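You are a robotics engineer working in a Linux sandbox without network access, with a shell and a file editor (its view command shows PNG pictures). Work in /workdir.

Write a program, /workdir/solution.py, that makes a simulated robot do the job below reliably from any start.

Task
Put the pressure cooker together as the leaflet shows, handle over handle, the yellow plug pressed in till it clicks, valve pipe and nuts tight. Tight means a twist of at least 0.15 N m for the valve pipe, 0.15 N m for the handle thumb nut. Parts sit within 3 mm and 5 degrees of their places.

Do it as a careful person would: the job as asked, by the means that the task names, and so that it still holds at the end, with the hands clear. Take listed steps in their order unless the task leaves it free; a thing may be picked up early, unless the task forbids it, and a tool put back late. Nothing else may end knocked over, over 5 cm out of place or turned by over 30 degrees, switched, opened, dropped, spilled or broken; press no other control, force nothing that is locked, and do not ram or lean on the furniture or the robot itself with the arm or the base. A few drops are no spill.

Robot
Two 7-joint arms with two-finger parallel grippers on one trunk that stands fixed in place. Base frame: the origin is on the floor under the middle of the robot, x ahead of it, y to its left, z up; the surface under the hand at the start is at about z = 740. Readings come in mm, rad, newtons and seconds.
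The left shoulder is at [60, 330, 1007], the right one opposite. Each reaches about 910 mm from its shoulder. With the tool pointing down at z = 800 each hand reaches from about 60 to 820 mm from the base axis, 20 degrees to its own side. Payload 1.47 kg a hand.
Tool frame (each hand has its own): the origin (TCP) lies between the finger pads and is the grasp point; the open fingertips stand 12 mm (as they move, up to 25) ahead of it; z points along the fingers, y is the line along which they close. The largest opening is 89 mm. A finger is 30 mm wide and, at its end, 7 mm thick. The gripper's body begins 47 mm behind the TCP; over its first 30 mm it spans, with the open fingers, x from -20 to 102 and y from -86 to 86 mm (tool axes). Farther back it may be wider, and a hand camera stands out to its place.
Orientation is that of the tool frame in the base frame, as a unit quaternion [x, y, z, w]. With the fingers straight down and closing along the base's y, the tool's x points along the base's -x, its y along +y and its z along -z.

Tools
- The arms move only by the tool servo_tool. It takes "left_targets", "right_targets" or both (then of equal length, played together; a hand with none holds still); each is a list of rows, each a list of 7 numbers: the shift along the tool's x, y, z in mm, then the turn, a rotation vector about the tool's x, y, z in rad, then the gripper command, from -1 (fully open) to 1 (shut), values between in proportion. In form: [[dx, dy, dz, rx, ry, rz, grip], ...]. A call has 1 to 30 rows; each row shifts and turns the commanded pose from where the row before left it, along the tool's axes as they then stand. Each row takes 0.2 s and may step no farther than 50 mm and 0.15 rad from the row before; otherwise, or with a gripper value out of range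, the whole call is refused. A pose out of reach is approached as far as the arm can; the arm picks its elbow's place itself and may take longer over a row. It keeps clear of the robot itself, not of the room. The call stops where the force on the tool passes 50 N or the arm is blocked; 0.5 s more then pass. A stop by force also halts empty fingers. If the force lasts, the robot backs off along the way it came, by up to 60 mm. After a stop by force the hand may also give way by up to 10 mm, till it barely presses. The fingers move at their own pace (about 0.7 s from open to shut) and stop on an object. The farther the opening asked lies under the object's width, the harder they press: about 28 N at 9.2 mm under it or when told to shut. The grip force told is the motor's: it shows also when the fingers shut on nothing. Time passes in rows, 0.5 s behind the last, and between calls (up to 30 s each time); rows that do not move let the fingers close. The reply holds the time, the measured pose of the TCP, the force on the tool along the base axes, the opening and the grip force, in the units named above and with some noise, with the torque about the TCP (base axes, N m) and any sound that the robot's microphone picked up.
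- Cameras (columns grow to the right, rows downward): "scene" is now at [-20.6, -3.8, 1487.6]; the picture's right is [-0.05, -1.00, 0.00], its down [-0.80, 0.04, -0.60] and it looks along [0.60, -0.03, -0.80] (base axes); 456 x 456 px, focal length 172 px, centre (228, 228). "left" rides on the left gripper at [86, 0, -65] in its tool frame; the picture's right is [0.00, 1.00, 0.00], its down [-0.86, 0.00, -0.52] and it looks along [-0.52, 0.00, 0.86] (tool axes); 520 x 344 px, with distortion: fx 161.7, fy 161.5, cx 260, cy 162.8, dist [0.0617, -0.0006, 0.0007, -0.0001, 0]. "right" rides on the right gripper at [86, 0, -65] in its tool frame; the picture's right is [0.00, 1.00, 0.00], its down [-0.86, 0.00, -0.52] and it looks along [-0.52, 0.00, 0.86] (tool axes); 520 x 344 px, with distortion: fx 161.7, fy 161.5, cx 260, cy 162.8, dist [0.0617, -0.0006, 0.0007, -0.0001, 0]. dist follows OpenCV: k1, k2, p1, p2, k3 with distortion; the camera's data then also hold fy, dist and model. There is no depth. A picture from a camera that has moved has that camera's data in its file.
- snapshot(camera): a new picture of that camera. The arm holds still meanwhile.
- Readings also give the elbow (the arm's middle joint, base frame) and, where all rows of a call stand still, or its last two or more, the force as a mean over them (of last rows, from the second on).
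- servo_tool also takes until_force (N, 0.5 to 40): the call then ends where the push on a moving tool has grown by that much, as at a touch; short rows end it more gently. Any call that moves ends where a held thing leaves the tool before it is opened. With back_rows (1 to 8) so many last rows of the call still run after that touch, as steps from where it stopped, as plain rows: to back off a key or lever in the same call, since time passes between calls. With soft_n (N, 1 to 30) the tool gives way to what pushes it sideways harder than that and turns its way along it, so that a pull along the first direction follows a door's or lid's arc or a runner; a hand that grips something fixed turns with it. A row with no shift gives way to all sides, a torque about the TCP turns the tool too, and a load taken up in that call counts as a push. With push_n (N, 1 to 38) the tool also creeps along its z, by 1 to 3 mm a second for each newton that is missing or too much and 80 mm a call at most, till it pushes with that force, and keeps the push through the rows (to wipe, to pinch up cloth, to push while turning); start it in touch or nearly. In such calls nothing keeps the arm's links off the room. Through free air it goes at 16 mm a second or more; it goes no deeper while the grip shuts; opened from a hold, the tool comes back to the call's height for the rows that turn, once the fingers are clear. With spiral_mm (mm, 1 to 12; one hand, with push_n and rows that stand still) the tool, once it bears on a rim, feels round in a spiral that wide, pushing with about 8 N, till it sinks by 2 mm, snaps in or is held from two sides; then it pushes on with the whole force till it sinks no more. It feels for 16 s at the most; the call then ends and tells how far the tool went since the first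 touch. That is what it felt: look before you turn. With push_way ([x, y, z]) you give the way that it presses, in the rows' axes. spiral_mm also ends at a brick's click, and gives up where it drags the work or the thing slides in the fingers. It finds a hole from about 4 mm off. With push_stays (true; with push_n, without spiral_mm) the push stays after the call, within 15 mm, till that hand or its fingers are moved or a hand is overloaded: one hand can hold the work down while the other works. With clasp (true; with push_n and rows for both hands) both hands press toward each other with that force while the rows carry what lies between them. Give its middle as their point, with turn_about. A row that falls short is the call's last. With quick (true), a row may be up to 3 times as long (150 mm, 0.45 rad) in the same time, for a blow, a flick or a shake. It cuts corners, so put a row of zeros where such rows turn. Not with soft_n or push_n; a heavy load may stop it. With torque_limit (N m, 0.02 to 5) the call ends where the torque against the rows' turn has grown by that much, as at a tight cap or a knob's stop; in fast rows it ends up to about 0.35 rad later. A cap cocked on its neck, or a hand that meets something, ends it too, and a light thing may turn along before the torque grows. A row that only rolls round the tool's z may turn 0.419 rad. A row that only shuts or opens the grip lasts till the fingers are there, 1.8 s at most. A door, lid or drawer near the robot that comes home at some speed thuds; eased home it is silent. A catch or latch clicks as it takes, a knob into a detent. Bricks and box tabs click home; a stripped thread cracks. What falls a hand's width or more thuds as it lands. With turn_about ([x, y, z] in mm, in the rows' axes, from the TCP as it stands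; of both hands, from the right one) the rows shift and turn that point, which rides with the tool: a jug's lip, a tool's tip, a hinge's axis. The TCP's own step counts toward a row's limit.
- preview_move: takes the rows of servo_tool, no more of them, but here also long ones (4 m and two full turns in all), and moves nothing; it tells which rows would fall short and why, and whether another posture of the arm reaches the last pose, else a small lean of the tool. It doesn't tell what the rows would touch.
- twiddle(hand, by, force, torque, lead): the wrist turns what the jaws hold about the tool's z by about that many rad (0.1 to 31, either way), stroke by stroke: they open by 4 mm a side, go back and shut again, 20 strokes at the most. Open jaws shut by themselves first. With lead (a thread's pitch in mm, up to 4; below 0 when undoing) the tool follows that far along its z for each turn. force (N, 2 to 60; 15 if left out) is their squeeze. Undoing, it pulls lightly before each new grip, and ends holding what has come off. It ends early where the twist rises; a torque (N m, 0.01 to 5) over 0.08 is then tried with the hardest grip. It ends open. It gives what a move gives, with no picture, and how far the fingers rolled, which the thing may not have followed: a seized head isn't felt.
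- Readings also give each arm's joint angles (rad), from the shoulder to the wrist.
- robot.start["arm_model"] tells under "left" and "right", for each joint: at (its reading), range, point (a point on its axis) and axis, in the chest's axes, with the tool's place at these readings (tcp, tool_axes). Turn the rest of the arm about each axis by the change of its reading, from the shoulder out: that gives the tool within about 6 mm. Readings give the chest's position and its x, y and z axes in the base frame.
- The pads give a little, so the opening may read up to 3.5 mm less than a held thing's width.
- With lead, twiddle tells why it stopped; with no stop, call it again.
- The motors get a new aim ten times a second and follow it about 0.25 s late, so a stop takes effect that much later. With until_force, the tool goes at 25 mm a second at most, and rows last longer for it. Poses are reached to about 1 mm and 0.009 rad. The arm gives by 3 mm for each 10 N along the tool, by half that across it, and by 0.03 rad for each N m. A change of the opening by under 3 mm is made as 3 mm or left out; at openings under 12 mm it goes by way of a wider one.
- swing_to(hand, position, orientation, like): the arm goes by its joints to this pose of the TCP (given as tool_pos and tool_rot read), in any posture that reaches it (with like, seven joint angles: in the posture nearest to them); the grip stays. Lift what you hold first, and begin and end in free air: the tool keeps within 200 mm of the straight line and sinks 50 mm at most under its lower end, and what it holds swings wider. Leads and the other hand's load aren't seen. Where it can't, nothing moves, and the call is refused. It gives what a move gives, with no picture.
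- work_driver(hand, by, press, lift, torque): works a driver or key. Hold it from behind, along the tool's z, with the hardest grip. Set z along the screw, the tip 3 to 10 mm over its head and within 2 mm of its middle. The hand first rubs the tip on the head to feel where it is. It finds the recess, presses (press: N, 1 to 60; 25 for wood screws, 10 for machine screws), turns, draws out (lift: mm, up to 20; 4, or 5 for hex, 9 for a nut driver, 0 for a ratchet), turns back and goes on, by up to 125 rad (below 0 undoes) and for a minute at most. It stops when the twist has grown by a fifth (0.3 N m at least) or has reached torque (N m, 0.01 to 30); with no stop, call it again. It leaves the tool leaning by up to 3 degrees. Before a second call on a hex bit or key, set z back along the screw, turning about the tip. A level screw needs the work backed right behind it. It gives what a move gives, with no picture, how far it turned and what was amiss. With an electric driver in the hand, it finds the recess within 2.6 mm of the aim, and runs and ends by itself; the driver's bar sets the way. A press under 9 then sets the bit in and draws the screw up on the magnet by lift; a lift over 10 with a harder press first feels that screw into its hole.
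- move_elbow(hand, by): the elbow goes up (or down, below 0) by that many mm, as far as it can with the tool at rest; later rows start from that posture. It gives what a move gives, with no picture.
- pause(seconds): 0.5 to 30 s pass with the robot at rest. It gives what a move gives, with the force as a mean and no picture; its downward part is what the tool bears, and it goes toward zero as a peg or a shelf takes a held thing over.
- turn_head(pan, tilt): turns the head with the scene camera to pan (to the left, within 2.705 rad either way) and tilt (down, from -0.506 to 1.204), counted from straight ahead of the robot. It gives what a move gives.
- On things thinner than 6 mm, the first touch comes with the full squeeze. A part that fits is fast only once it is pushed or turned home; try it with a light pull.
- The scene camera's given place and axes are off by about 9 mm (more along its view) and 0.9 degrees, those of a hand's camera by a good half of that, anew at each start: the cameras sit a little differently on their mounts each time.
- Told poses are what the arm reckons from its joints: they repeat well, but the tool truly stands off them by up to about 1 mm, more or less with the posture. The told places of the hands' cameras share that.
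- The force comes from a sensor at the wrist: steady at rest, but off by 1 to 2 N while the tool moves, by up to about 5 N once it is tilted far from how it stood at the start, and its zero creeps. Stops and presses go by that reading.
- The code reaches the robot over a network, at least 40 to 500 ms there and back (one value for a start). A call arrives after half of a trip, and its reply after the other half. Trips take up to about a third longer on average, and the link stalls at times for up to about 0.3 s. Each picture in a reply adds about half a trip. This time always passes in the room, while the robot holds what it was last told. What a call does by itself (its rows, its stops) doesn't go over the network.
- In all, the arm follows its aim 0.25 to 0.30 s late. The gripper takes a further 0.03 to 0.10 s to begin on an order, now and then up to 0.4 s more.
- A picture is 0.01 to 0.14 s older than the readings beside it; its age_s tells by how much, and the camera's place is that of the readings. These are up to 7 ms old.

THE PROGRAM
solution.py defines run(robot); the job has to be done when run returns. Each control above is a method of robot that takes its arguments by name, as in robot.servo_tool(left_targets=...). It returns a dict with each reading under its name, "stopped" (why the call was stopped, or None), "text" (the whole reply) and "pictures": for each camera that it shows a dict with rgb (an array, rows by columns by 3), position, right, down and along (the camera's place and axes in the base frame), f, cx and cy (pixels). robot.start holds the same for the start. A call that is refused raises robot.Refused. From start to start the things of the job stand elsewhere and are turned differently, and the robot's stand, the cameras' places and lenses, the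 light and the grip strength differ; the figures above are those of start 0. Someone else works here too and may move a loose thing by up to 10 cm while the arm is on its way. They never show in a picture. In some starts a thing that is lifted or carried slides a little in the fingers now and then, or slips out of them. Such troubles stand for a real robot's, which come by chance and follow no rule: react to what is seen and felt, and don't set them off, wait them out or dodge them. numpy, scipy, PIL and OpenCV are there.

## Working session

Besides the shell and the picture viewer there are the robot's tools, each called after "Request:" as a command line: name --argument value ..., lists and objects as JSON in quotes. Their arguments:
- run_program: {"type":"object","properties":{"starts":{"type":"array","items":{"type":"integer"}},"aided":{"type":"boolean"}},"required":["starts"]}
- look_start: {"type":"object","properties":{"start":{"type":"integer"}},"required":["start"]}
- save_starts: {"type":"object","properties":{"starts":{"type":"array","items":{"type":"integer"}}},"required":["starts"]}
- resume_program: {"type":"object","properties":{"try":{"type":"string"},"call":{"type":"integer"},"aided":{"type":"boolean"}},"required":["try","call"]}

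Start 0 reads:
t: 0.0
left_tool_pos: [452.3, 96.8, 1054.1]
left_tool_rot: [0.001, 1.0, 0.0, 0.0]
left_force: [-0.1, 0.0, -0.1]
left_wrist_torque: [-0.01, -0.01, 0.0]
left_gripper_width: 88.8
left_grip_force: 0.1
left_joint angles: [0.483, -0.08, 0.051, 1.88, 0.003, 1.342, -2.611]
left_elbow: [85.0, 314.1, 1302.9]
right_tool_pos: [509.4, -361.3, 1043.9]
right_tool_rot: [-0.001, 1.0, 0.001, 0.0]
right_force: [-0.1, 0.1, 0.1]
right_wrist_torque: [-0.01, -0.01, 0.0]
right_gripper_width: 88.8
right_grip_force: 0.1
right_joint angles: [-1.484, 0.84, 1.929, 1.866, -0.771, 1.627, -2.599]
right_elbow: [126.8, -530.9, 1216.8]
chest position: [0.2, 0.1, 1007.2]
chest axes: [[1.0, -0.0004, 0.0], [0.0004, 1.0, 0.0], [0.0, 0.0, 1.0]]
head pan, tilt: [-0.047, 0.93]
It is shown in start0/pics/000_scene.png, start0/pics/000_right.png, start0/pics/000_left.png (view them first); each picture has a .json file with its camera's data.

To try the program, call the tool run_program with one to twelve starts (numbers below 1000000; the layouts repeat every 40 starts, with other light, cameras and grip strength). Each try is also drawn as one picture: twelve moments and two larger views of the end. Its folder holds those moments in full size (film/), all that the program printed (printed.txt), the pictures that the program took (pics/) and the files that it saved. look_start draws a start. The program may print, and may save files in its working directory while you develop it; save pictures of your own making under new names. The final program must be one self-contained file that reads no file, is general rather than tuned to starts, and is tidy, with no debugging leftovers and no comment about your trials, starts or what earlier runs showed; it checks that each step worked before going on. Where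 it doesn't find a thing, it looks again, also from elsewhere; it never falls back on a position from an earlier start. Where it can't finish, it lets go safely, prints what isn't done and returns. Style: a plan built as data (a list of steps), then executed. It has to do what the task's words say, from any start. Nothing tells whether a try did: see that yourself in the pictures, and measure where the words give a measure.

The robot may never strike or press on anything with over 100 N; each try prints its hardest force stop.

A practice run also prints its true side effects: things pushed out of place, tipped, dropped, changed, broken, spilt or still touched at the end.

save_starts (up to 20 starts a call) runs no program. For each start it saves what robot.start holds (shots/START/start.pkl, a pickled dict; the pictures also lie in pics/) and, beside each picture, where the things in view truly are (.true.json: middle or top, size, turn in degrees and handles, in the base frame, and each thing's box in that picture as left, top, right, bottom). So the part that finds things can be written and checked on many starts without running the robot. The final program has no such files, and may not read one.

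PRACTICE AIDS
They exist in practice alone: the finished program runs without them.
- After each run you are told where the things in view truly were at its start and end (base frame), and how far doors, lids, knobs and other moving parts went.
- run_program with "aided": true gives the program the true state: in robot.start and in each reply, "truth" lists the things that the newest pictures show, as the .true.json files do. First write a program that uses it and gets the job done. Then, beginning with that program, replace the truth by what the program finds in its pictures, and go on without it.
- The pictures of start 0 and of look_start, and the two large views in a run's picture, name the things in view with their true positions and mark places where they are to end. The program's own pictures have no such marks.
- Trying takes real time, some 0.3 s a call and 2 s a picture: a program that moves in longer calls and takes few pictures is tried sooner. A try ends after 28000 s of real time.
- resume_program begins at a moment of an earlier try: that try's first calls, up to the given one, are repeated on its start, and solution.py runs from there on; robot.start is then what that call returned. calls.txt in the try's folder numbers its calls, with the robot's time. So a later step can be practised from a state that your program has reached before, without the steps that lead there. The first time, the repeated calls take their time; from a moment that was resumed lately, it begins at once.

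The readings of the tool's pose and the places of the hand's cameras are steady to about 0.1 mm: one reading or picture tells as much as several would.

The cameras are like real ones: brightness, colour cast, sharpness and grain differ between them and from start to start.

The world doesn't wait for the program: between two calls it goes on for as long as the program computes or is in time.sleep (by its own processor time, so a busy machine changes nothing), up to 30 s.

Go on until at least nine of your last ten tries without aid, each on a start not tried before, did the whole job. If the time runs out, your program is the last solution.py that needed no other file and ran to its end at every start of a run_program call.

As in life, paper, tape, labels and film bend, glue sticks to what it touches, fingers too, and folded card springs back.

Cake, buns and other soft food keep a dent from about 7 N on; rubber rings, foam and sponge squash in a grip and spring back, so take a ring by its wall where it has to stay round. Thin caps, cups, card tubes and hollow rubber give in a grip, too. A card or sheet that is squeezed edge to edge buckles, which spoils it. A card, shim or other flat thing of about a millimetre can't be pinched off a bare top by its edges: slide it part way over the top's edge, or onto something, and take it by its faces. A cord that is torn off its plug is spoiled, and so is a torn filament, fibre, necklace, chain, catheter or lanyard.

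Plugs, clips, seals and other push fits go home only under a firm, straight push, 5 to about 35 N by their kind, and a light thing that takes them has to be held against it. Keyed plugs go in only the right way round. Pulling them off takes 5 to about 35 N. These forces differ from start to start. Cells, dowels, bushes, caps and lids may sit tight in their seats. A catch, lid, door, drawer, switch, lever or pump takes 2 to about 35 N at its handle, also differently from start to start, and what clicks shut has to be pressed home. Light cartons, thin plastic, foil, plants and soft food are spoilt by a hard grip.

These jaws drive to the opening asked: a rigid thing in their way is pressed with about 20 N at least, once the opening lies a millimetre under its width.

```bash
cd /workdir; ls -laR . | head -50; cat start0/pics/*.json
```

```text
.:
total 16
drwxr-xr-x  4 agent agent 4096 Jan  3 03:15 .
drwxr-xr-x 22 root  root  4096 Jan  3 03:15 ..
drwxr-xr-x  2 agent agent 4096 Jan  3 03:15 pics
drwxr-xr-x  3 agent agent 4096 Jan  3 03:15 start0

./pics:
total 8
drwxr-xr-x 2 agent agent 4096 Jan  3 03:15 .
drwxr-xr-x 4 agent agent 4096 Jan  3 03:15 ..

./start0:
total 12
drwxr-xr-x 3 agent agent 4096 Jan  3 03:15 .
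drwxr-xr-x 4 agent agent 4096 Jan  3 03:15 ..
drwxr-xr-x 2 agent agent 4096 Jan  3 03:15 pics

./start0/pics:
total 896
drwxr-xr-x 2 agent agent   4096 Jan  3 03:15 .
drwxr-xr-x 3 agent agent   4096 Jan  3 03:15 ..
-rw-r--r-- 1 agent agent    272 Jan  1  1970 000_left.json
-rw-r--r-- 1 agent agent 293833 Jan  1  1970 000_left.png
-rw-r--r-- 1 agent agent    273 Jan  1  1970 000_right.json
-rw-r--r-- 1 agent agent 252699 Jan  1  1970 000_right.png
-rw-r--r-- 1 agent agent    194 Jan  1  1970 000_scene.json
-rw-r--r-- 1 agent agent 347210 Jan  1  1970 000_scene.png
{"position": [366.3, 97.7, 1119.8], "right": [0.0023, 1.0, 0.0009], "down": [0.8558, -0.0025, 0.5173], "along": [0.5173, -0.0004, -0.8558], "f": 161.7, "cx": 260.0, "cy": 162.8, "fy": 161.5, "dist": [0.0617, -0.0006, 0.0007, -0.0001, 0], "model": "radial", "age_s": 0.014}{"position": [422.6, -362.4, 1109.7], "right": [-0.0021, 1.0, 0.0023], "down": [0.8565, 0.0006, 0.5161], "along": [0.5161, 0.0031, -0.8565], "f": 161.7, "cx": 260.0, "cy": 162.8, "fy": 161.5, "dist": [0.0617, -0.0006, 0.0007, -0.0001, 0], "model": "radial", "age_s": 0.028}{"position": [-20.6, -3.8, 1487.6], "right": [-0.0467, -0.9989, 0.0], "down": [-0.8006, 0.0375, -0.598], "along": [0.5974, -0.028, -0.8015], "f": 171.6, "cx": 228.0, "cy": 228.0, "age_s": 0.022}
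```

View /workdir/start0/pics/000_scene.png

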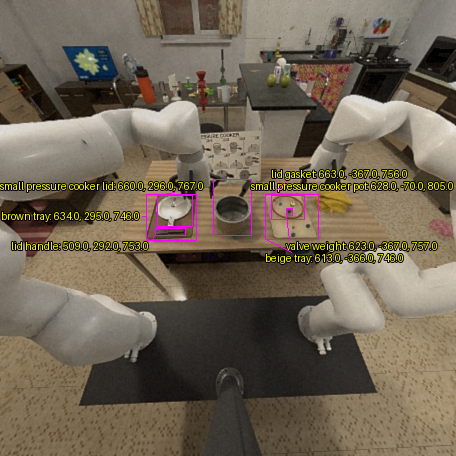

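View /workdir/start0/pics/000_right.png

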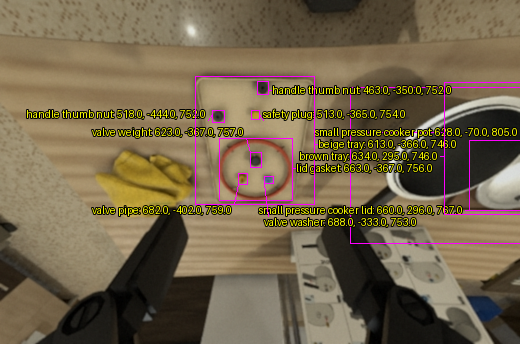

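View /workdir/start0/pics/000_left.png

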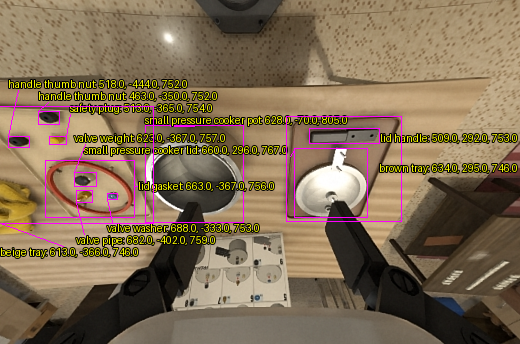

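Request:
save_starts --starts '[0,1,2,3,4,5,6,7,8,9,10,11,12,13,14,15,16,17,18,19]'

```text
shots/0: start.pkl, pics/000_scene.true.json, pics/000_right.true.json, pics/000_left.true.json
shots/1: start.pkl, pics/000_scene.true.json, pics/000_right.true.json, pics/000_left.true.json
shots/2: start.pkl, pics/000_scene.true.json, pics/000_right.true.json, pics/000_left.true.json
shots/3: start.pkl, pics/000_scene.true.json, pics/000_right.true.json, pics/000_left.true.json
shots/4: start.pkl, pics/000_scene.true.json, pics/000_right.true.json, pics/000_left.true.json
shots/5: start.pkl, pics/000_scene.true.json, pics/000_right.true.json, pics/000_left.true.json
shots/6: start.pkl, pics/000_scene.true.json, pics/000_right.true.json, pics/000_left.true.json
shots/7: start.pkl, pics/000_scene.true.json, pics/000_right.true.json, pics/000_left.true.json
shots/8: start.pkl, pics/000_scene.true.json, pics/000_right.true.json, pics/000_left.true.json
shots/9: start.pkl, pics/000_scene.true.json, pics/000_right.true.json, pics/000_left.true.json
shots/10: start.pkl, pics/000_scene.true.json, pics/000_right.true.json, pics/000_left.true.json
shots/11: start.pkl, pics/000_scene.true.json, pics/000_right.true.json, pics/000_left.true.json
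shots/12: start.pkl, pics/000_scene.true.json, pics/000_right.true.json, pics/000_left.true.json
shots/13: start.pkl, pics/000_scene.true.json, pics/000_right.true.json, pics/000_left.true.json
shots/14: start.pkl, pics/000_scene.true.json, pics/000_right.true.json, pics/000_left.true.json
shots/15: start.pkl, pics/000_scene.true.json, pics/000_right.true.json, pics/000_left.true.json
shots/16: start.pkl, pics/000_scene.true.json, pics/000_right.true.json, pics/000_left.true.json
shots/17: start.pkl, pics/000_scene.true.json, pics/000_right.true.json, pics/000_left.true.json
shots/18: start.pkl, pics/000_scene.true.json, pics/000_right.true.json, pics/000_left.true.json
shots/19: start.pkl, pics/000_scene.true.json, pics/000_right.true.json, pics/000_left.true.json
```

Request:
look_start --start 1

```text
t: 0.0
left_tool_pos: [372.0, 121.5, 1086.6]
left_tool_rot: [0.001, 1.0, 0.0, 0.0]
left_force: [0.1, 0.0, -0.1]
left_wrist_torque: [0.0, 0.02, 0.0]
left_gripper_width: 88.8
left_grip_force: 0.1
left_joint angles: [0.703, -0.349, -0.093, 2.046, -0.033, 1.443, -2.522]
left_elbow: [24.0, 367.0, 1300.2]
right_tool_pos: [310.7, -642.3, 1073.2]
right_tool_rot: [0.0, 1.0, 0.0, 0.0]
right_force: [0.0, 0.1, 0.0]
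right_wrist_torque: [-0.01, 0.0, 0.0]
right_gripper_width: 88.8
right_grip_force: 0.1
right_joint angles: [-0.538, -0.279, -0.305, 2.011, -0.084, 1.4, 2.325]
right_elbow: [24.0, -327.0, 1302.0]
chest position: [0.1, -0.1, 1007.1]
chest axes: [[1.0, -0.0004, 0.0], [0.0004, 1.0, 0.0], [0.0, 0.0, 1.0]]
head pan, tilt: [-0.014, 0.819]
pictures: runs/002_start1/pics/000_scene.png, runs/002_start1/pics/000_right.png, runs/002_start1/pics/000_left.png
```

Request:
save_starts --starts '[20,21,22,23,24,25,26,27,28,29,30,31,32,33,34,35,36,37,38,39]'

```text
shots/20: start.pkl, pics/000_scene.true.json, pics/000_right.true.json, pics/000_left.true.json
shots/21: start.pkl, pics/000_scene.true.json, pics/000_right.true.json, pics/000_left.true.json
shots/22: start.pkl, pics/000_scene.true.json, pics/000_right.true.json, pics/000_left.true.json
shots/23: start.pkl, pics/000_scene.true.json, pics/000_right.true.json, pics/000_left.true.json
shots/24: start.pkl, pics/000_scene.true.json, pics/000_right.true.json, pics/000_left.true.json
shots/25: start.pkl, pics/000_scene.true.json, pics/000_right.true.json, pics/000_left.true.json
shots/26: start.pkl, pics/000_scene.true.json, pics/000_right.true.json, pics/000_left.true.json
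shots/27: start.pkl, pics/000_scene.true.json, pics/000_right.true.json, pics/000_left.true.json
shots/28: start.pkl, pics/000_scene.true.json, pics/000_right.true.json, pics/000_left.true.json
shots/29: start.pkl, pics/000_scene.true.json, pics/000_right.true.json, pics/000_left.true.json
shots/30: start.pkl, pics/000_scene.true.json, pics/000_right.true.json, pics/000_left.true.json
shots/31: start.pkl, pics/000_scene.true.json, pics/000_right.true.json, pics/000_left.true.json
shots/32: start.pkl, pics/000_scene.true.json, pics/000_right.true.json, pics/000_left.true.json
shots/33: start.pkl, pics/000_scene.true.json, pics/000_right.true.json, pics/000_left.true.json
shots/34: start.pkl, pics/000_scene.true.json, pics/000_right.true.json, pics/000_left.true.json
shots/35: start.pkl, pics/000_scene.true.json, pics/000_right.true.json, pics/000_left.true.json
shots/36: start.pkl, pics/000_scene.true.json, pics/000_right.true.json, pics/000_left.true.json
shots/37: start.pkl, pics/000_scene.true.json, pics/000_right.true.json, pics/000_left.true.json
shots/38: start.pkl, pics/000_scene.true.json, pics/000_right.true.json, pics/000_left.true.json
shots/39: start.pkl, pics/000_scene.true.json, pics/000_right.true.json, pics/000_left.true.json
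```

```bash
cd /workdir; ls -R shots/0; cat shots/0/pics/000_scene.true.json; echo; cat shots/0/pics/000_right.true.json; echo; python3 -c "
import pickle
d=pickle.load(open('shots/0/start.pkl','rb'))
for k,v in d.items():
    if k=='pictures': 
        for c,p in v.items(): print(c,{a:(b if a!='rgb' else b.shape) for a,b in p.items()})
    else: print(k,':',v)
"; nproc; free -g; python3 -V; pip list 2>/dev/null
```

```text
shots/0:
pics
start.pkl

shots/0/pics:
000_left.json
000_left.png
000_left.true.json
000_right.json
000_right.png
000_right.true.json
000_scene.json
000_scene.png
000_scene.true.json
{"time_s": 0.0, "things": [{"name": "small pressure cooker pot", "centre": [628.0, -70.0, 805.0], "size": [330.0, 189.0, 130.0], "yaw": -27.0, "tilt": 0, "foot_top_z": [740.0, 870.0], "box": [213, 179, 251, 235]}, {"name": "lid gasket", "centre": [663.0, -367.0, 756.0], "size": [187.0, 187.0, 8.0], "yaw": -91.0, "tilt": 0, "foot_top_z": [752.0, 760.0], "box": [271, 195, 304, 219]}, {"name": "small pressure cooker lid", "centre": [660.0, 296.0, 767.0], "size": [246.0, 199.0, 47.0], "yaw": -179.0, "tilt": 0, "foot_top_z": [744.0, 791.0], "box": [157, 195, 192, 226]}, {"name": "valve washer", "centre": [688.0, -333.0, 753.0], "size": [22.0, 22.0, 3.0], "yaw": -91.0, "tilt": 0, "foot_top_z": [752.0, 755.0]}, {"name": "valve weight", "centre": [623.0, -367.0, 757.0], "size": [28.0, 28.0, 26.0], "yaw": -91.0, "tilt": 0, "foot_top_z": [744.0, 770.0], "box": [286, 208, 292, 215]}, {"name": "lid handle", "centre": [509.0, 292.0, 753.0], "size": [153.0, 28.0, 18.0], "yaw": -89.0, "tilt": 0, "foot_top_z": [744.0, 762.0], "box": [155, 228, 185, 235]}, {"name": "safety plug", "centre": [513.0, -365.0, 754.0], "size": [16.0, 16.0, 20.0], "yaw": -91.0, "tilt": 0, "foot_top_z": [744.0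, 764.0]}, {"name": "valve pipe", "centre": [682.0, -402.0, 759.0], "size": [22.0, 22.0, 30.0], "yaw": -91.0, "tilt": 0, "foot_top_z": [744.0, 774.0]}, {"name": "handle thumb nut", "centre": [463.0, -350.0, 752.0], "size": [22.0, 22.0, 16.0], "yaw": -119.0, "tilt": 0, "foot_top_z": [744.0, 760.0]}, {"name": "handle thumb nut", "centre": [518.0, -444.0, 752.0], "size": [22.0, 22.0, 16.0], "yaw": -27.0, "tilt": 0, "foot_top_z": [744.0, 760.0]}, {"name": "beige tray", "centre": [613.0, -366.0, 746.0], "size": [230.0, 330.0, 12.0], "yaw": -91.0, "tilt": 0, "foot_top_z": [740.0, 752.0], "box": [265, 194, 318, 239]}, {"name": "brown tray", "centre": [634.0, 295.0, 746.0], "size": [240.0, 330.0, 12.0], "yaw": -89.0, "tilt": 0, "foot_top_z": [740.0, 752.0], "box": [146, 194, 196, 240]}]}
{"time_s": 0.0, "things": [{"name": "small pressure cooker pot", "centre": [628.0, -70.0, 805.0], "size": [330.0, 189.0, 130.0], "yaw": -27.0, "tilt": 0, "foot_top_z": [740.0, 870.0], "box": [350, 87, 543, 243]}, {"name": "lid gasket", "centre": [663.0, -367.0, 756.0], "size": [187.0, 187.0, 8.0], "yaw": -91.0, "tilt": 0, "foot_top_z": [752.0, 760.0], "box": [219, 138, 292, 200]}, {"name": "small pressure cooker lid", "centre": [660.0, 296.0, 767.0], "size": [246.0, 199.0, 47.0], "yaw": -179.0, "tilt": 0, "foot_top_z": [744.0, 791.0], "box": [469, 140, 555, 210]}, {"name": "valve washer", "centre": [688.0, -333.0, 753.0], "size": [22.0, 22.0, 3.0], "yaw": -91.0, "tilt": 0, "foot_top_z": [752.0, 755.0], "box": [264, 176, 273, 183]}, {"name": "valve weight", "centre": [623.0, -367.0, 757.0], "size": [28.0, 28.0, 26.0], "yaw": -91.0, "tilt": 0, "foot_top_z": [744.0, 770.0], "box": [250, 152, 261, 167]}, {"name": "lid handle", "centre": [509.0, 292.0, 753.0], "size": [153.0, 28.0, 18.0], "yaw": -89.0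, "tilt": 0, "foot_top_z": [744.0, 762.0]}, {"name": "safety plug", "centre": [513.0, -365.0, 754.0], "size": [16.0, 16.0, 20.0], "yaw": -91.0, "tilt": 0, "foot_top_z": [744.0, 764.0], "box": [251, 110, 259, 119]}, {"name": "valve pipe", "centre": [682.0, -402.0, 759.0], "size": [22.0, 22.0, 30.0], "yaw": -91.0, "tilt": 0, "foot_top_z": [744.0, 774.0], "box": [238, 173, 247, 184]}, {"name": "handle thumb nut", "centre": [463.0, -350.0, 752.0], "size": [22.0, 22.0, 16.0], "yaw": -119.0, "tilt": 0, "foot_top_z": [744.0, 760.0], "box": [257, 81, 268, 94]}, {"name": "handle thumb nut", "centre": [518.0, -444.0, 752.0], "size": [22.0, 22.0, 16.0], "yaw": -27.0, "tilt": 0, "foot_top_z": [744.0, 760.0], "box": [212, 110, 224, 122]}, {"name": "beige tray", "centre": [613.0, -366.0, 746.0], "size": [230.0, 330.0, 12.0], "yaw": -91.0, "tilt": 0, "foot_top_z": [740.0, 752.0], "box": [195, 76, 314, 204]}, {"name": "brown tray", "centre": [634.0, 295.0, 746.0], "size": [240.0, 330.0, 12.0], "yaw": -89.0, "tilt": 0, "foot_top_z": [740.0, 752.0], "box": [444, 82, 556, 214]}]}
stopped : None
text : t: 0.0
left_tool_pos: [452.3, 96.8, 1054.1]
left_tool_rot: [0.001, 1.0, 0.0, 0.0]
left_force: [-0.1, 0.0, -0.1]
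left_wrist_torque: [-0.01, -0.01, 0.0]
left_gripper_width: 88.8
left_grip_force: 0.1
left_joint angles: [0.483, -0.08, 0.051, 1.88, 0.003, 1.342, -2.611]
left_elbow: [85.0, 314.1, 1302.9]
right_tool_pos: [509.4, -361.3, 1043.9]
right_tool_rot: [-0.001, 1.0, 0.001, 0.0]
right_force: [-0.1, 0.1, 0.1]
right_wrist_torque: [-0.01, -0.01, 0.0]
right_gripper_width: 88.8
right_grip_force: 0.1
right_joint angles: [-1.484, 0.84, 1.929, 1.866, -0.771, 1.627, -2.599]
right_elbow: [126.8, -530.9, 1216.8]
chest position: [0.2, 0.1, 1007.2]
chest axes: [[1.0, -0.0004, 0.0], [0.0004, 1.0, 0.0], [0.0, 0.0, 1.0]]
head pan, tilt: [-0.047, 0.93]
t : 0.0
left_tool_pos : [452.3, 96.8, 1054.1]
left_tool_rot : [0.001, 1.0, 0.0, 0.0]
left_force : [-0.1, 0.0, -0.1]
left_wrist_torque : [-0.01, -0.01, 0.0]
left_gripper_width : 88.8
left_grip_force : 0.1
left_joint angles : [0.483, -0.08, 0.051, 1.88, 0.003, 1.342, -2.611]
left_elbow : [85.0, 314.1, 1302.9]
right_tool_pos : [509.4, -361.3, 1043.9]
right_tool_rot : [-0.001, 1.0, 0.001, 0.0]
right_force : [-0.1, 0.1, 0.1]
right_wrist_torque : [-0.01, -0.01, 0.0]
right_gripper_width : 88.8
right_grip_force : 0.1
right_joint angles : [-1.484, 0.84, 1.929, 1.866, -0.771, 1.627, -2.599]
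right_elbow : [126.8, -530.9, 1216.8]
chest position : [0.2, 0.1, 1007.2]
chest axes : [[1.0, -0.0004, 0.0], [0.0004, 1.0, 0.0], [0.0, 0.0, 1.0]]
head pan, tilt : [-0.047, 0.93]
scene {'position': array([ -20.6,   -3.8, 1487.6]), 'right': array([-0.0467, -0.9989,  0.    ]), 'down': array([-0.8006,  0.0375, -0.598 ]), 'along': array([ 0.5974, -0.028 , -0.8015]), 'f': 171.6, 'cx': 228.0, 'cy': 228.0, 'age_s': 0.022, 'rgb': (456, 456, 3)}
right {'position': array([ 422.6, -362.4, 1109.7]), 'right': array([-0.0021,  1.    ,  0.0023]), 'down': array([8.565e-01, 6.000e-04, 5.161e-01]), 'along': array([ 0.5161,  0.0031, -0.8565]), 'f': 161.7, 'cx': 260.0, 'cy': 162.8, 'fy': 161.5, 'dist': array([ 0.0617, -0.0006,  0.0007, -0.0001,  0.    ]), 'model': 'radial', 'age_s': 0.028, 'rgb': (344, 520, 3)}
left {'position': array([ 366.3,   97.7, 1119.8]), 'right': array([2.3e-03, 1.0e+00, 9.0e-04]), 'down': array([ 0.8558, -0.0025,  0.5173]), 'along': array([ 5.173e-01, -4.000e-04, -8.558e-01]), 'f': 161.7, 'cx': 260.0, 'cy': 162.8, 'fy': 161.5, 'dist': array([ 0.0617, -0.0006,  0.0007, -0.0001,  0.    ]), 'model': 'radial', 'age_s': 0.014, 'rgb': (344, 520, 3)}
arm_model : {'left': {'at': [0.48398, -0.07959, 0.04974, 1.87902, 0.00419, 1.34163, -2.61101], 'range': [[-3.05433, 3.05433], [-2.02458, 2.05949], [-3.05433, 3.05433], [-0.05236, 3.15905], [-3.05433, 3.05433], [-1.65806, 3.10669], [-3.05433, 3.05433]], 'point': [[60.0, 330.0, 0.0], [60.0, 330.0, 0.0], [39.4, 340.8, 292.1], [84.4, 314.2, 296.2], [386.8, 135.6, 294.1], [386.8, 135.6, 294.1], [452.3, 97.0, 197.1]], 'axis': [[0.0, 0.0, -1.0], [0.4652, 0.8852, 0.0], [0.0704, -0.037, -0.9968], [0.5086, 0.861, 0.004], [-0.839, 0.4946, 0.2267], [0.5078, 0.8615, -0.0001], [-0.0003, 0.0003, 1.0]], 'slides': [False, False, False, False, False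, False, False], 'tcp': [452.3, 96.9, 47.3], 'tool_axes': [[-1.0, 0.002, -0.0003], [0.002, 1.0, -0.0003], [0.0003, -0.0003, -1.0]]}, 'right': {'at': [-1.48266, 0.83881, 1.92911, 1.86628, -0.77074, 1.62595, -2.59862], 'range': [[-3.05433, 3.05433], [-2.02458, 2.05949], [-3.05433, 3.05433], [-0.05236, 3.15905], [-3.05433, 3.05433], [-1.65806, 3.10669], [-3.05433, 3.05433]], 'point': [[60.0, -330.0, 0.0], [60.0, -330.0, 0.0], [79.2, -547.1, 195.8], [127.1, -530.5, 209.5], [444.9, -400.9, 283.8], [444.9, -400.9, 283.8], [509.8, -361.3, 186.8]], 'axis': [[0.0, 0.0, 1.0], [0.9961, 0.088, 0.0], [0.0655, -0.7409, 0.6684], [-0.4045, 0.5926, 0.6965], [0.8536, 0.5181, 0.0549], [-0.5189, 0.8548, 0.0012], [-0.0008, 0.0009, -1.0]], 'slides': [False, False, False, False, False, False, False], 'tcp': [509.6, -361.2, 37.0], 'tool_axes': [[-1.0, -0.0027, 0.0008], [-0.0027, 1.0, 0.0009], [-0.0008, 0.0009, -1.0]]}}
2
               total        used        free      shared  buff/cache   available
Mem:               3           0           3           0           0           3
Swap:              0           0           0
Python 3.13.15
```

```bash
cd /workdir; python3 -c "
import json
for s in range(40):
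    th={}
    for c in ['scene','left','right']:
        d=json.load(open(f'shots/{s}/pics/000_{c}.true.json'))
        for t in d['things']:
            th[(t['name'],tuple(t['centre']))]=t
    print('---',s)
    if s<8:
      for t in th.values(): print('  ',t['name'],t['centre'],t['size'],t['yaw'],t['tilt'],t['foot_top_z'], {k:v for k,v in t.items() if k not in ['name','centre','size','yaw','tilt','foot_top_z','box']})
    else:
      for t in th.values():
        if 'cooker' in t['name'] or 'tray' in t['name']: print('  ',t['name'],t['centre'],t['size'],t['yaw'],t['tilt'],t['foot_top_z'])
"; python3 -c "
import numpy,scipy,cv2,PIL; print(numpy.__version__,scipy.__version__,cv2.__version__,PIL.__version__)
"; python3 -c "import matplotlib"; which gcc g++ cc
```

```text
--- 0
   small pressure cooker pot [628.0, -70.0, 805.0] [330.0, 189.0, 130.0] -27.0 0 [740.0, 870.0] {}
   lid gasket [663.0, -367.0, 756.0] [187.0, 187.0, 8.0] -91.0 0 [752.0, 760.0] {}
   small pressure cooker lid [660.0, 296.0, 767.0] [246.0, 199.0, 47.0] -179.0 0 [744.0, 791.0] {}
   valve washer [688.0, -333.0, 753.0] [22.0, 22.0, 3.0] -91.0 0 [752.0, 755.0] {}
   valve weight [623.0, -367.0, 757.0] [28.0, 28.0, 26.0] -91.0 0 [744.0, 770.0] {}
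   lid handle [509.0, 292.0, 753.0] [153.0, 28.0, 18.0] -89.0 0 [744.0, 762.0] {}
   safety plug [513.0, -365.0, 754.0] [16.0, 16.0, 20.0] -91.0 0 [744.0, 764.0] {}
   valve pipe [682.0, -402.0, 759.0] [22.0, 22.0, 30.0] -91.0 0 [744.0, 774.0] {}
   handle thumb nut [463.0, -350.0, 752.0] [22.0, 22.0, 16.0] -119.0 0 [744.0, 760.0] {}
   handle thumb nut [518.0, -444.0, 752.0] [22.0, 22.0, 16.0] -27.0 0 [744.0, 760.0] {}
   beige tray [613.0, -366.0, 746.0] [230.0, 330.0, 12.0] -91.0 0 [740.0, 752.0] {}
   brown tray [634.0, 295.0, 746.0] [240.0, 330.0, 12.0] -89.0 0 [740.0, 752.0] {}
--- 1
   small pressure cooker pot [727.0, -32.0, 805.0] [330.0, 189.0, 130.0] -91.0 0 [740.0, 870.0] {}
   lid gasket [660.0, -343.0, 756.0] [187.0, 187.0, 8.0] -89.0 0 [752.0, 760.0] {}
   small pressure cooker lid [657.0, 342.0, 767.0] [246.0, 199.0, 47.0] -177.0 0 [744.0, 791.0] {}
   valve washer [685.0, -308.0, 753.0] [22.0, 22.0, 3.0] -89.0 0 [752.0, 755.0] {}
   valve weight [620.0, -344.0, 757.0] [28.0, 28.0, 26.0] -89.0 0 [744.0, 770.0] {}
   lid handle [505.0, 334.0, 753.0] [153.0, 28.0, 18.0] -87.0 0 [744.0, 762.0] {}
   safety plug [498.0, -317.0, 752.0] [16.0, 16.0, 20.0] 70.0 90 [744.0, 760.0] {}
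   valve pipe [681.0, -378.0, 759.0] [22.0, 22.0, 30.0] -89.0 0 [744.0, 774.0] {}
   handle thumb nut [482.0, -182.0, 748.0] [22.0, 22.0, 16.0] -134.0 0 [740.0, 756.0] {}
   handle thumb nut [530.0, -443.0, 752.0] [22.0, 22.0, 16.0] -147.0 0 [744.0, 760.0] {}
--- 2
   small pressure cooker pot [679.0, -33.0, 805.0] [330.0, 189.0, 130.0] 147.0 0 [740.0, 870.0] {}
   lid gasket [715.0, -335.0, 756.0] [187.0, 187.0, 8.0] -90.0 0 [752.0, 760.0] {}
   small pressure cooker lid [706.0, 313.0, 767.0] [246.0, 199.0, 47.0] 179.0 0 [744.0, 791.0] {}
   valve washer [740.0, -300.0, 753.0] [22.0, 22.0, 3.0] -90.0 0 [752.0, 755.0] {}
   valve weight [544.0, -305.0, 757.0] [28.0, 28.0, 26.0] -158.0 0 [744.0, 770.0] {}
   lid handle [554.0, 315.0, 753.0] [153.0, 28.0, 18.0] -91.0 0 [744.0, 762.0] {}
   safety plug [590.0, -332.0, 752.0] [16.0, 16.0, 20.0] 89.0 90 [744.0, 760.0] {}
   valve pipe [735.0, -370.0, 759.0] [22.0, 22.0, 30.0] -90.0 0 [744.0, 774.0] {}
   handle thumb nut [520.0, -245.0, 752.0] [22.0, 22.0, 16.0] -101.0 0 [744.0, 760.0] {}
   handle thumb nut [582.0, -411.0, 752.0] [22.0, 22.0, 16.0] 102.0 0 [744.0, 760.0] {}
--- 3
   small pressure cooker pot [678.0, -44.0, 805.0] [330.0, 189.0, 130.0] -160.0 0 [740.0, 870.0] {}
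   lid gasket [665.0, -335.0, 756.0] [187.0, 187.0, 8.0] -90.0 0 [752.0, 760.0] {}
   small pressure cooker lid [658.0, 340.0, 767.0] [246.0, 199.0, 47.0] 166.0 0 [744.0, 791.0] {}
   valve washer [690.0, -300.0, 753.0] [22.0, 22.0, 3.0] -90.0 0 [752.0, 755.0] {}
   valve weight [625.0, -335.0, 757.0] [28.0, 28.0, 26.0] -90.0 0 [744.0, 770.0] {}
   lid handle [511.0, 377.0, 753.0] [153.0, 28.0, 18.0] -104.0 0 [744.0, 762.0] {}
   safety plug [515.0, -335.0, 754.0] [16.0, 16.0, 20.0] -90.0 0 [744.0, 764.0] {}
   valve pipe [685.0, -370.0, 759.0] [22.0, 22.0, 30.0] -90.0 0 [744.0, 774.0] {}
   handle thumb nut [484.0, -273.0, 752.0] [22.0, 22.0, 16.0] -23.0 0 [744.0, 760.0] {}
   handle thumb nut [525.0, -405.0, 752.0] [22.0, 22.0, 16.0] -32.0 0 [744.0, 760.0] {}
   beige tray [615.0, -335.0, 746.0] [230.0, 330.0, 12.0] -90.0 0 [740.0, 752.0] {}
--- 4
   small pressure cooker pot [711.0, 38.0, 805.0] [330.0, 189.0, 130.0] -83.0 0 [740.0, 870.0] {}
   lid gasket [715.0, -285.0, 756.0] [187.0, 187.0, 8.0] -90.0 0 [752.0, 760.0] {}
   small pressure cooker lid [713.0, 413.0, 767.0] [246.0, 199.0, 47.0] -163.0 0 [744.0, 791.0] {}
   valve washer [740.0, -250.0, 753.0] [22.0, 22.0, 3.0] -90.0 0 [752.0, 755.0] {}
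   valve weight [594.0, -250.0, 757.0] [28.0, 28.0, 26.0] 93.0 0 [744.0, 770.0] {}
   lid handle [568.0, 368.0, 753.0] [153.0, 28.0, 18.0] -73.0 0 [744.0, 762.0] {}
   safety plug [547.0, -292.0, 752.0] [16.0, 16.0, 20.0] -101.0 90 [744.0, 760.0] {}
   valve pipe [735.0, -320.0, 759.0] [22.0, 22.0, 30.0] -90.0 0 [744.0, 774.0] {}
   handle thumb nut [521.0, -184.0, 752.0] [22.0, 22.0, 16.0] 171.0 0 [744.0, 760.0] {}
   handle thumb nut [571.0, -382.0, 752.0] [22.0, 22.0, 16.0] 124.0 0 [744.0, 760.0] {}
--- 5
   small pressure cooker pot [617.0, 77.0, 805.0] [330.0, 189.0, 130.0] -90.0 0 [740.0, 870.0] {}
   lid gasket [660.0, -244.0, 756.0] [187.0, 187.0, 8.0] -93.0 0 [752.0, 760.0] {}
   small pressure cooker lid [640.0, 394.0, 767.0] [246.0, 199.0, 47.0] -175.0 0 [744.0, 791.0] {}
   valve washer [687.0, -210.0, 753.0] [22.0, 22.0, 3.0] -93.0 0 [752.0, 755.0] {}
   valve weight [498.0, -299.0, 757.0] [28.0, 28.0, 26.0] 99.0 0 [744.0, 770.0] {}
   lid handle [489.0, 380.0, 753.0] [153.0, 28.0, 18.0] -85.0 0 [744.0, 762.0] {}
   safety plug [490.0, -331.0, 752.0] [16.0, 16.0, 20.0] -159.0 90 [744.0, 760.0] {}
   valve pipe [678.0, -280.0, 759.0] [22.0, 22.0, 30.0] -93.0 0 [744.0, 774.0] {}
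   handle thumb nut [511.0, -137.0, 752.0] [22.0, 22.0, 16.0] 35.0 0 [744.0, 760.0] {}
   handle thumb nut [527.0, -245.0, 752.0] [22.0, 22.0, 16.0] 14.0 0 [744.0, 760.0] {}
   beige tray [610.0, -241.0, 746.0] [230.0, 330.0, 12.0] -93.0 0 [740.0, 752.0] {}
   brown tray [613.0, 392.0, 746.0] [240.0, 330.0, 12.0] -85.0 0 [740.0, 752.0] {}
--- 6
   small pressure cooker pot [676.0, -27.0, 805.0] [330.0, 189.0, 130.0] -83.0 0 [740.0, 870.0] {}
   lid gasket [715.0, -335.0, 756.0] [187.0, 187.0, 8.0] -90.0 0 [752.0, 760.0] {}
   small pressure cooker lid [691.0, 300.0, 767.0] [246.0, 199.0, 47.0] 180.0 0 [744.0, 791.0] {}
   valve washer [740.0, -300.0, 753.0] [22.0, 22.0, 3.0] -90.0 0 [752.0, 755.0] {}
   valve weight [578.0, -308.0, 757.0] [28.0, 28.0, 26.0] -154.0 0 [744.0, 770.0] {}
   lid handle [540.0, 299.0, 753.0] [153.0, 28.0, 18.0] -90.0 0 [744.0, 762.0] {}
   safety plug [595.0, -395.0, 752.0] [16.0, 16.0, 20.0] -168.0 90 [744.0, 760.0] {}
   valve pipe [735.0, -370.0, 759.0] [22.0, 22.0, 30.0] -90.0 0 [744.0, 774.0] {}
   handle thumb nut [552.0, -252.0, 752.0] [22.0, 22.0, 16.0] -78.0 0 [744.0, 760.0] {}
   handle thumb nut [559.0, -357.0, 752.0] [22.0, 22.0, 16.0] 22.0 0 [744.0, 760.0] {}
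--- 7
   small pressure cooker pot [674.0, -9.0, 805.0] [330.0, 189.0, 130.0] -15.0 0 [740.0, 870.0] {}
   lid gasket [715.0, -335.0, 756.0] [187.0, 187.0, 8.0] -90.0 0 [752.0, 760.0] {}
   small pressure cooker lid [694.0, 282.0, 767.0] [246.0, 199.0, 47.0] 179.0 0 [744.0, 791.0] {}
   valve washer [740.0, -300.0, 753.0] [22.0, 22.0, 3.0] -90.0 0 [752.0, 755.0] {}
   valve weight [675.0, -335.0, 757.0] [28.0, 28.0, 26.0] -90.0 0 [744.0, 770.0] {}
   lid handle [542.0, 284.0, 753.0] [153.0, 28.0, 18.0] -91.0 0 [744.0, 762.0] {}
   safety plug [561.0, -358.0, 752.0] [16.0, 16.0, 20.0] -177.0 90 [744.0, 760.0] {}
   valve pipe [825.0, -194.0, 751.0] [22.0, 22.0, 30.0] -154.0 90 [740.0, 762.0] {}
   handle thumb nut [534.0, -183.0, 748.0] [22.0, 22.0, 16.0] 26.0 0 [740.0, 756.0] {}
   handle thumb nut [560.0, -395.0, 752.0] [22.0, 22.0, 16.0] -90.0 0 [744.0, 760.0] {}
   brown tray [667.0, 283.0, 746.0] [240.0, 330.0, 12.0] -91.0 0 [740.0, 752.0] {}
--- 8
   small pressure cooker pot [747.0, 15.0, 805.0] [330.0, 189.0, 130.0] -155.0 0 [740.0, 870.0]
   small pressure cooker lid [701.0, 340.0, 767.0] [246.0, 199.0, 47.0] 172.0 0 [744.0, 791.0]
--- 9
   small pressure cooker pot [656.0, -22.0, 805.0] [330.0, 189.0, 130.0] 168.0 0 [740.0, 870.0]
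   small pressure cooker lid [645.0, 349.0, 767.0] [246.0, 199.0, 47.0] 177.0 0 [744.0, 791.0]
--- 10
   small pressure cooker pot [670.0, 45.0, 805.0] [330.0, 189.0, 130.0] -166.0 0 [740.0, 870.0]
   small pressure cooker lid [708.0, 354.0, 767.0] [246.0, 199.0, 47.0] 176.0 0 [744.0, 791.0]
   beige tray [665.0, -285.0, 746.0] [230.0, 330.0, 12.0] -90.0 0 [740.0, 752.0]
--- 11
   small pressure cooker pot [639.0, 62.0, 805.0] [330.0, 189.0, 130.0] -29.0 0 [740.0, 870.0]
   small pressure cooker lid [648.0, 377.0, 767.0] [246.0, 199.0, 47.0] -179.0 0 [744.0, 791.0]
--- 12
   small pressure cooker pot [669.0, 40.0, 805.0] [330.0, 189.0, 130.0] 177.0 0 [740.0, 870.0]
   small pressure cooker lid [679.0, 408.0, 767.0] [246.0, 199.0, 47.0] 27.0 0 [744.0, 791.0]
   beige tray [610.0, -247.0, 746.0] [230.0, 330.0, 12.0] -93.0 0 [740.0, 752.0]
--- 13
   small pressure cooker pot [637.0, 28.0, 805.0] [330.0, 189.0, 130.0] -160.0 0 [740.0, 870.0]
   small pressure cooker lid [655.0, 331.0, 767.0] [246.0, 199.0, 47.0] -177.0 0 [744.0, 791.0]
   beige tray [615.0, -285.0, 746.0] [230.0, 330.0, 12.0] -90.0 0 [740.0, 752.0]
--- 14
   small pressure cooker pot [703.0, 28.0, 805.0] [330.0, 189.0, 130.0] -81.0 0 [740.0, 870.0]
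   small pressure cooker lid [724.0, 377.0, 767.0] [246.0, 199.0, 47.0] -95.0 0 [744.0, 791.0]
--- 15
   small pressure cooker pot [655.0, 89.0, 805.0] [330.0, 189.0, 130.0] -89.0 0 [740.0, 870.0]
   small pressure cooker lid [663.0, 407.0, 767.0] [246.0, 199.0, 47.0] 179.0 0 [744.0, 791.0]
--- 16
   small pressure cooker pot [700.0, 29.0, 805.0] [330.0, 189.0, 130.0] -155.0 0 [740.0, 870.0]
   small pressure cooker lid [687.0, 373.0, 767.0] [246.0, 199.0, 47.0] 174.0 0 [744.0, 791.0]
--- 17
   small pressure cooker pot [643.0, -123.0, 805.0] [330.0, 189.0, 130.0] -2.0 0 [740.0, 870.0]
   small pressure cooker lid [664.0, 250.0, 767.0] [246.0, 199.0, 47.0] 163.0 0 [744.0, 791.0]
   beige tray [615.0, -385.0, 746.0] [230.0, 330.0, 12.0] -90.0 0 [740.0, 752.0]
--- 18
   small pressure cooker pot [713.0, -92.0, 805.0] [330.0, 189.0, 130.0] 1.0 0 [740.0, 870.0]
   small pressure cooker lid [643.0, 174.0, 767.0] [246.0, 199.0, 47.0] -171.0 0 [744.0, 791.0]
   beige tray [613.0, -394.0, 746.0] [230.0, 330.0, 12.0] -91.0 0 [740.0, 752.0]
--- 19
   small pressure cooker pot [676.0, 47.0, 805.0] [330.0, 189.0, 130.0] -176.0 0 [740.0, 870.0]
   small pressure cooker lid [704.0, 387.0, 767.0] [246.0, 199.0, 47.0] -176.0 0 [744.0, 791.0]
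--- 20
   small pressure cooker pot [636.0, 90.0, 805.0] [330.0, 189.0, 130.0] 178.0 0 [740.0, 870.0]
   small pressure cooker lid [669.0, 369.0, 767.0] [246.0, 199.0, 47.0] 57.0 0 [744.0, 791.0]
   brown tray [603.0, 372.0, 746.0] [240.0, 330.0, 12.0] -101.0 0 [740.0, 752.0]
   beige tray [615.0, -235.0, 746.0] [230.0, 330.0, 12.0] -90.0 0 [740.0, 752.0]
--- 21
   small pressure cooker pot [711.0, -51.0, 805.0] [330.0, 189.0, 130.0] -7.0 0 [740.0, 870.0]
   small pressure cooker lid [642.0, 221.0, 767.0] [246.0, 199.0, 47.0] -178.0 0 [744.0, 791.0]
   beige tray [615.0, -385.0, 746.0] [230.0, 330.0, 12.0] -90.0 0 [740.0, 752.0]
--- 22
   small pressure cooker pot [648.0, -4.0, 805.0] [330.0, 189.0, 130.0] -22.0 0 [740.0, 870.0]
   small pressure cooker lid [647.0, 323.0, 767.0] [246.0, 199.0, 47.0] 176.0 0 [744.0, 791.0]
   beige tray [615.0, -285.0, 746.0] [230.0, 330.0, 12.0] -90.0 0 [740.0, 752.0]
--- 23
   small pressure cooker pot [638.0, 143.0, 805.0] [330.0, 189.0, 130.0] -104.0 0 [740.0, 870.0]
   small pressure cooker lid [710.0, 501.0, 767.0] [246.0, 199.0, 47.0] 173.0 0 [744.0, 791.0]
--- 24
   small pressure cooker pot [593.0, 19.0, 805.0] [330.0, 189.0, 130.0] 35.0 0 [740.0, 870.0]
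   small pressure cooker lid [650.0, 381.0, 767.0] [246.0, 199.0, 47.0] -173.0 0 [744.0, 791.0]
   beige tray [615.0, -285.0, 746.0] [230.0, 330.0, 12.0] -90.0 0 [740.0, 752.0]
   brown tray [624.0, 378.0, 746.0] [240.0, 330.0, 12.0] -83.0 0 [740.0, 752.0]
--- 25
   small pressure cooker pot [709.0, -35.0, 805.0] [330.0, 189.0, 130.0] 179.0 0 [740.0, 870.0]
   small pressure cooker lid [704.0, 299.0, 767.0] [246.0, 199.0, 47.0] -160.0 0 [744.0, 791.0]
--- 26
   small pressure cooker pot [704.0, -26.0, 805.0] [330.0, 189.0, 130.0] -85.0 0 [740.0, 870.0]
   small pressure cooker lid [696.0, 317.0, 767.0] [246.0, 199.0, 47.0] -170.0 0 [744.0, 791.0]
--- 27
   small pressure cooker pot [670.0, 100.0, 805.0] [330.0, 189.0, 130.0] -156.0 0 [740.0, 870.0]
   small pressure cooker lid [654.0, 411.0, 767.0] [246.0, 199.0, 47.0] 177.0 0 [744.0, 791.0]
   brown tray [627.0, 412.0, 746.0] [240.0, 330.0, 12.0] -93.0 0 [740.0, 752.0]
--- 28
   small pressure cooker pot [686.0, 9.0, 805.0] [330.0, 189.0, 130.0] -11.0 0 [740.0, 870.0]
   small pressure cooker lid [700.0, 353.0, 767.0] [246.0, 199.0, 47.0] -177.0 0 [744.0, 791.0]
--- 29
   small pressure cooker pot [732.0, 27.0, 805.0] [330.0, 189.0, 130.0] -94.0 0 [740.0, 870.0]
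   small pressure cooker lid [695.0, 388.0, 767.0] [246.0, 199.0, 47.0] 163.0 0 [744.0, 791.0]
--- 30
   small pressure cooker pot [635.0, 83.0, 805.0] [330.0, 189.0, 130.0] -94.0 0 [740.0, 870.0]
   small pressure cooker lid [632.0, 429.0, 767.0] [246.0, 199.0, 47.0] -4.0 0 [744.0, 791.0]
   beige tray [615.0, -235.0, 746.0] [230.0, 330.0, 12.0] -90.0 0 [740.0, 752.0]
   brown tray [594.0, 420.0, 746.0] [240.0, 330.0, 12.0] -91.0 0 [740.0, 752.0]
--- 31
   small pressure cooker pot [721.0, -4.0, 805.0] [330.0, 189.0, 130.0] -175.0 0 [740.0, 870.0]
   small pressure cooker lid [718.0, 298.0, 767.0] [246.0, 199.0, 47.0] -39.0 0 [744.0, 791.0]
   beige tray [665.0, -335.0, 746.0] [230.0, 330.0, 12.0] -90.0 0 [740.0, 752.0]
--- 32
   small pressure cooker pot [622.0, -53.0, 805.0] [330.0, 189.0, 130.0] -3.0 0 [740.0, 870.0]
   small pressure cooker lid [653.0, 365.0, 767.0] [246.0, 199.0, 47.0] 109.0 0 [744.0, 791.0]
--- 33
   small pressure cooker pot [692.0, 44.0, 805.0] [330.0, 189.0, 130.0] 149.0 0 [740.0, 870.0]
   small pressure cooker lid [662.0, 379.0, 767.0] [246.0, 199.0, 47.0] 179.0 0 [744.0, 791.0]
   beige tray [615.0, -285.0, 746.0] [230.0, 330.0, 12.0] -78.0 0 [740.0, 752.0]
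   brown tray [635.0, 380.0, 746.0] [240.0, 330.0, 12.0] -91.0 0 [740.0, 752.0]
--- 34
   small pressure cooker pot [661.0, 98.0, 805.0] [330.0, 189.0, 130.0] 167.0 0 [740.0, 870.0]
   small pressure cooker lid [658.0, 406.0, 767.0] [246.0, 199.0, 47.0] -87.0 0 [744.0, 791.0]
--- 35
   small pressure cooker pot [681.0, -73.0, 805.0] [330.0, 189.0, 130.0] 175.0 0 [740.0, 870.0]
   small pressure cooker lid [694.0, 295.0, 767.0] [246.0, 199.0, 47.0] -30.0 0 [744.0, 791.0]
   beige tray [615.0, -335.0, 746.0] [230.0, 330.0, 12.0] -90.0 0 [740.0, 752.0]
--- 36
   small pressure cooker pot [643.0, 12.0, 805.0] [330.0, 189.0, 130.0] -159.0 0 [740.0, 870.0]
   small pressure cooker lid [656.0, 378.0, 767.0] [246.0, 199.0, 47.0] -170.0 0 [744.0, 791.0]
--- 37
   small pressure cooker pot [711.0, 82.0, 805.0] [330.0, 189.0, 130.0] -4.0 0 [740.0, 870.0]
   small pressure cooker lid [660.0, 347.0, 767.0] [246.0, 199.0, 47.0] -179.0 0 [744.0, 791.0]
   beige tray [615.0, -285.0, 746.0] [230.0, 330.0, 12.0] -90.0 0 [740.0, 752.0]
--- 38
   small pressure cooker pot [653.0, 44.0, 805.0] [330.0, 189.0, 130.0] 167.0 0 [740.0, 870.0]
   small pressure cooker lid [708.0, 333.0, 767.0] [246.0, 199.0, 47.0] 172.0 0 [744.0, 791.0]
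--- 39
   small pressure cooker pot [692.0, -53.0, 805.0] [330.0, 189.0, 130.0] 101.0 0 [740.0, 870.0]
   small pressure cooker lid [654.0, 287.0, 767.0] [246.0, 199.0, 47.0] -175.0 0 [744.0, 791.0]
2.3.5 1.16.1 4.12.0 12.3.0Traceback (most recent call last):
  File "<string>", line 1, in <module>
    import matplotlib
ModuleNotFoundError: No module named 'matplotlib'
which: no gcc in (/usr/local/sbin:/usr/local/bin:/usr/sbin:/usr/bin:/sbin:/bin)
which: no g++ in (/usr/local/sbin:/usr/local/bin:/usr/sbin:/usr/bin:/sbin:/bin)
which: no cc in (/usr/local/sbin:/usr/local/bin:/usr/sbin:/usr/bin:/sbin:/bin)
```

```bash
cd /workdir; mkdir -p tmp; python3 -c "
from PIL import Image
ims=[Image.open(f'shots/{s}/pics/000_scene.png').crop((108,100,348,280)).resize((480,360),Image.LANCZOS) for s in range(12)]
W=Image.new('RGB',(480*4,360*3))
for i,im in enumerate(ims): W.paste(im,((i%4)*480,(i//4)*360))
W.save('tmp/m.png')
"
```

```text
(no output)
```

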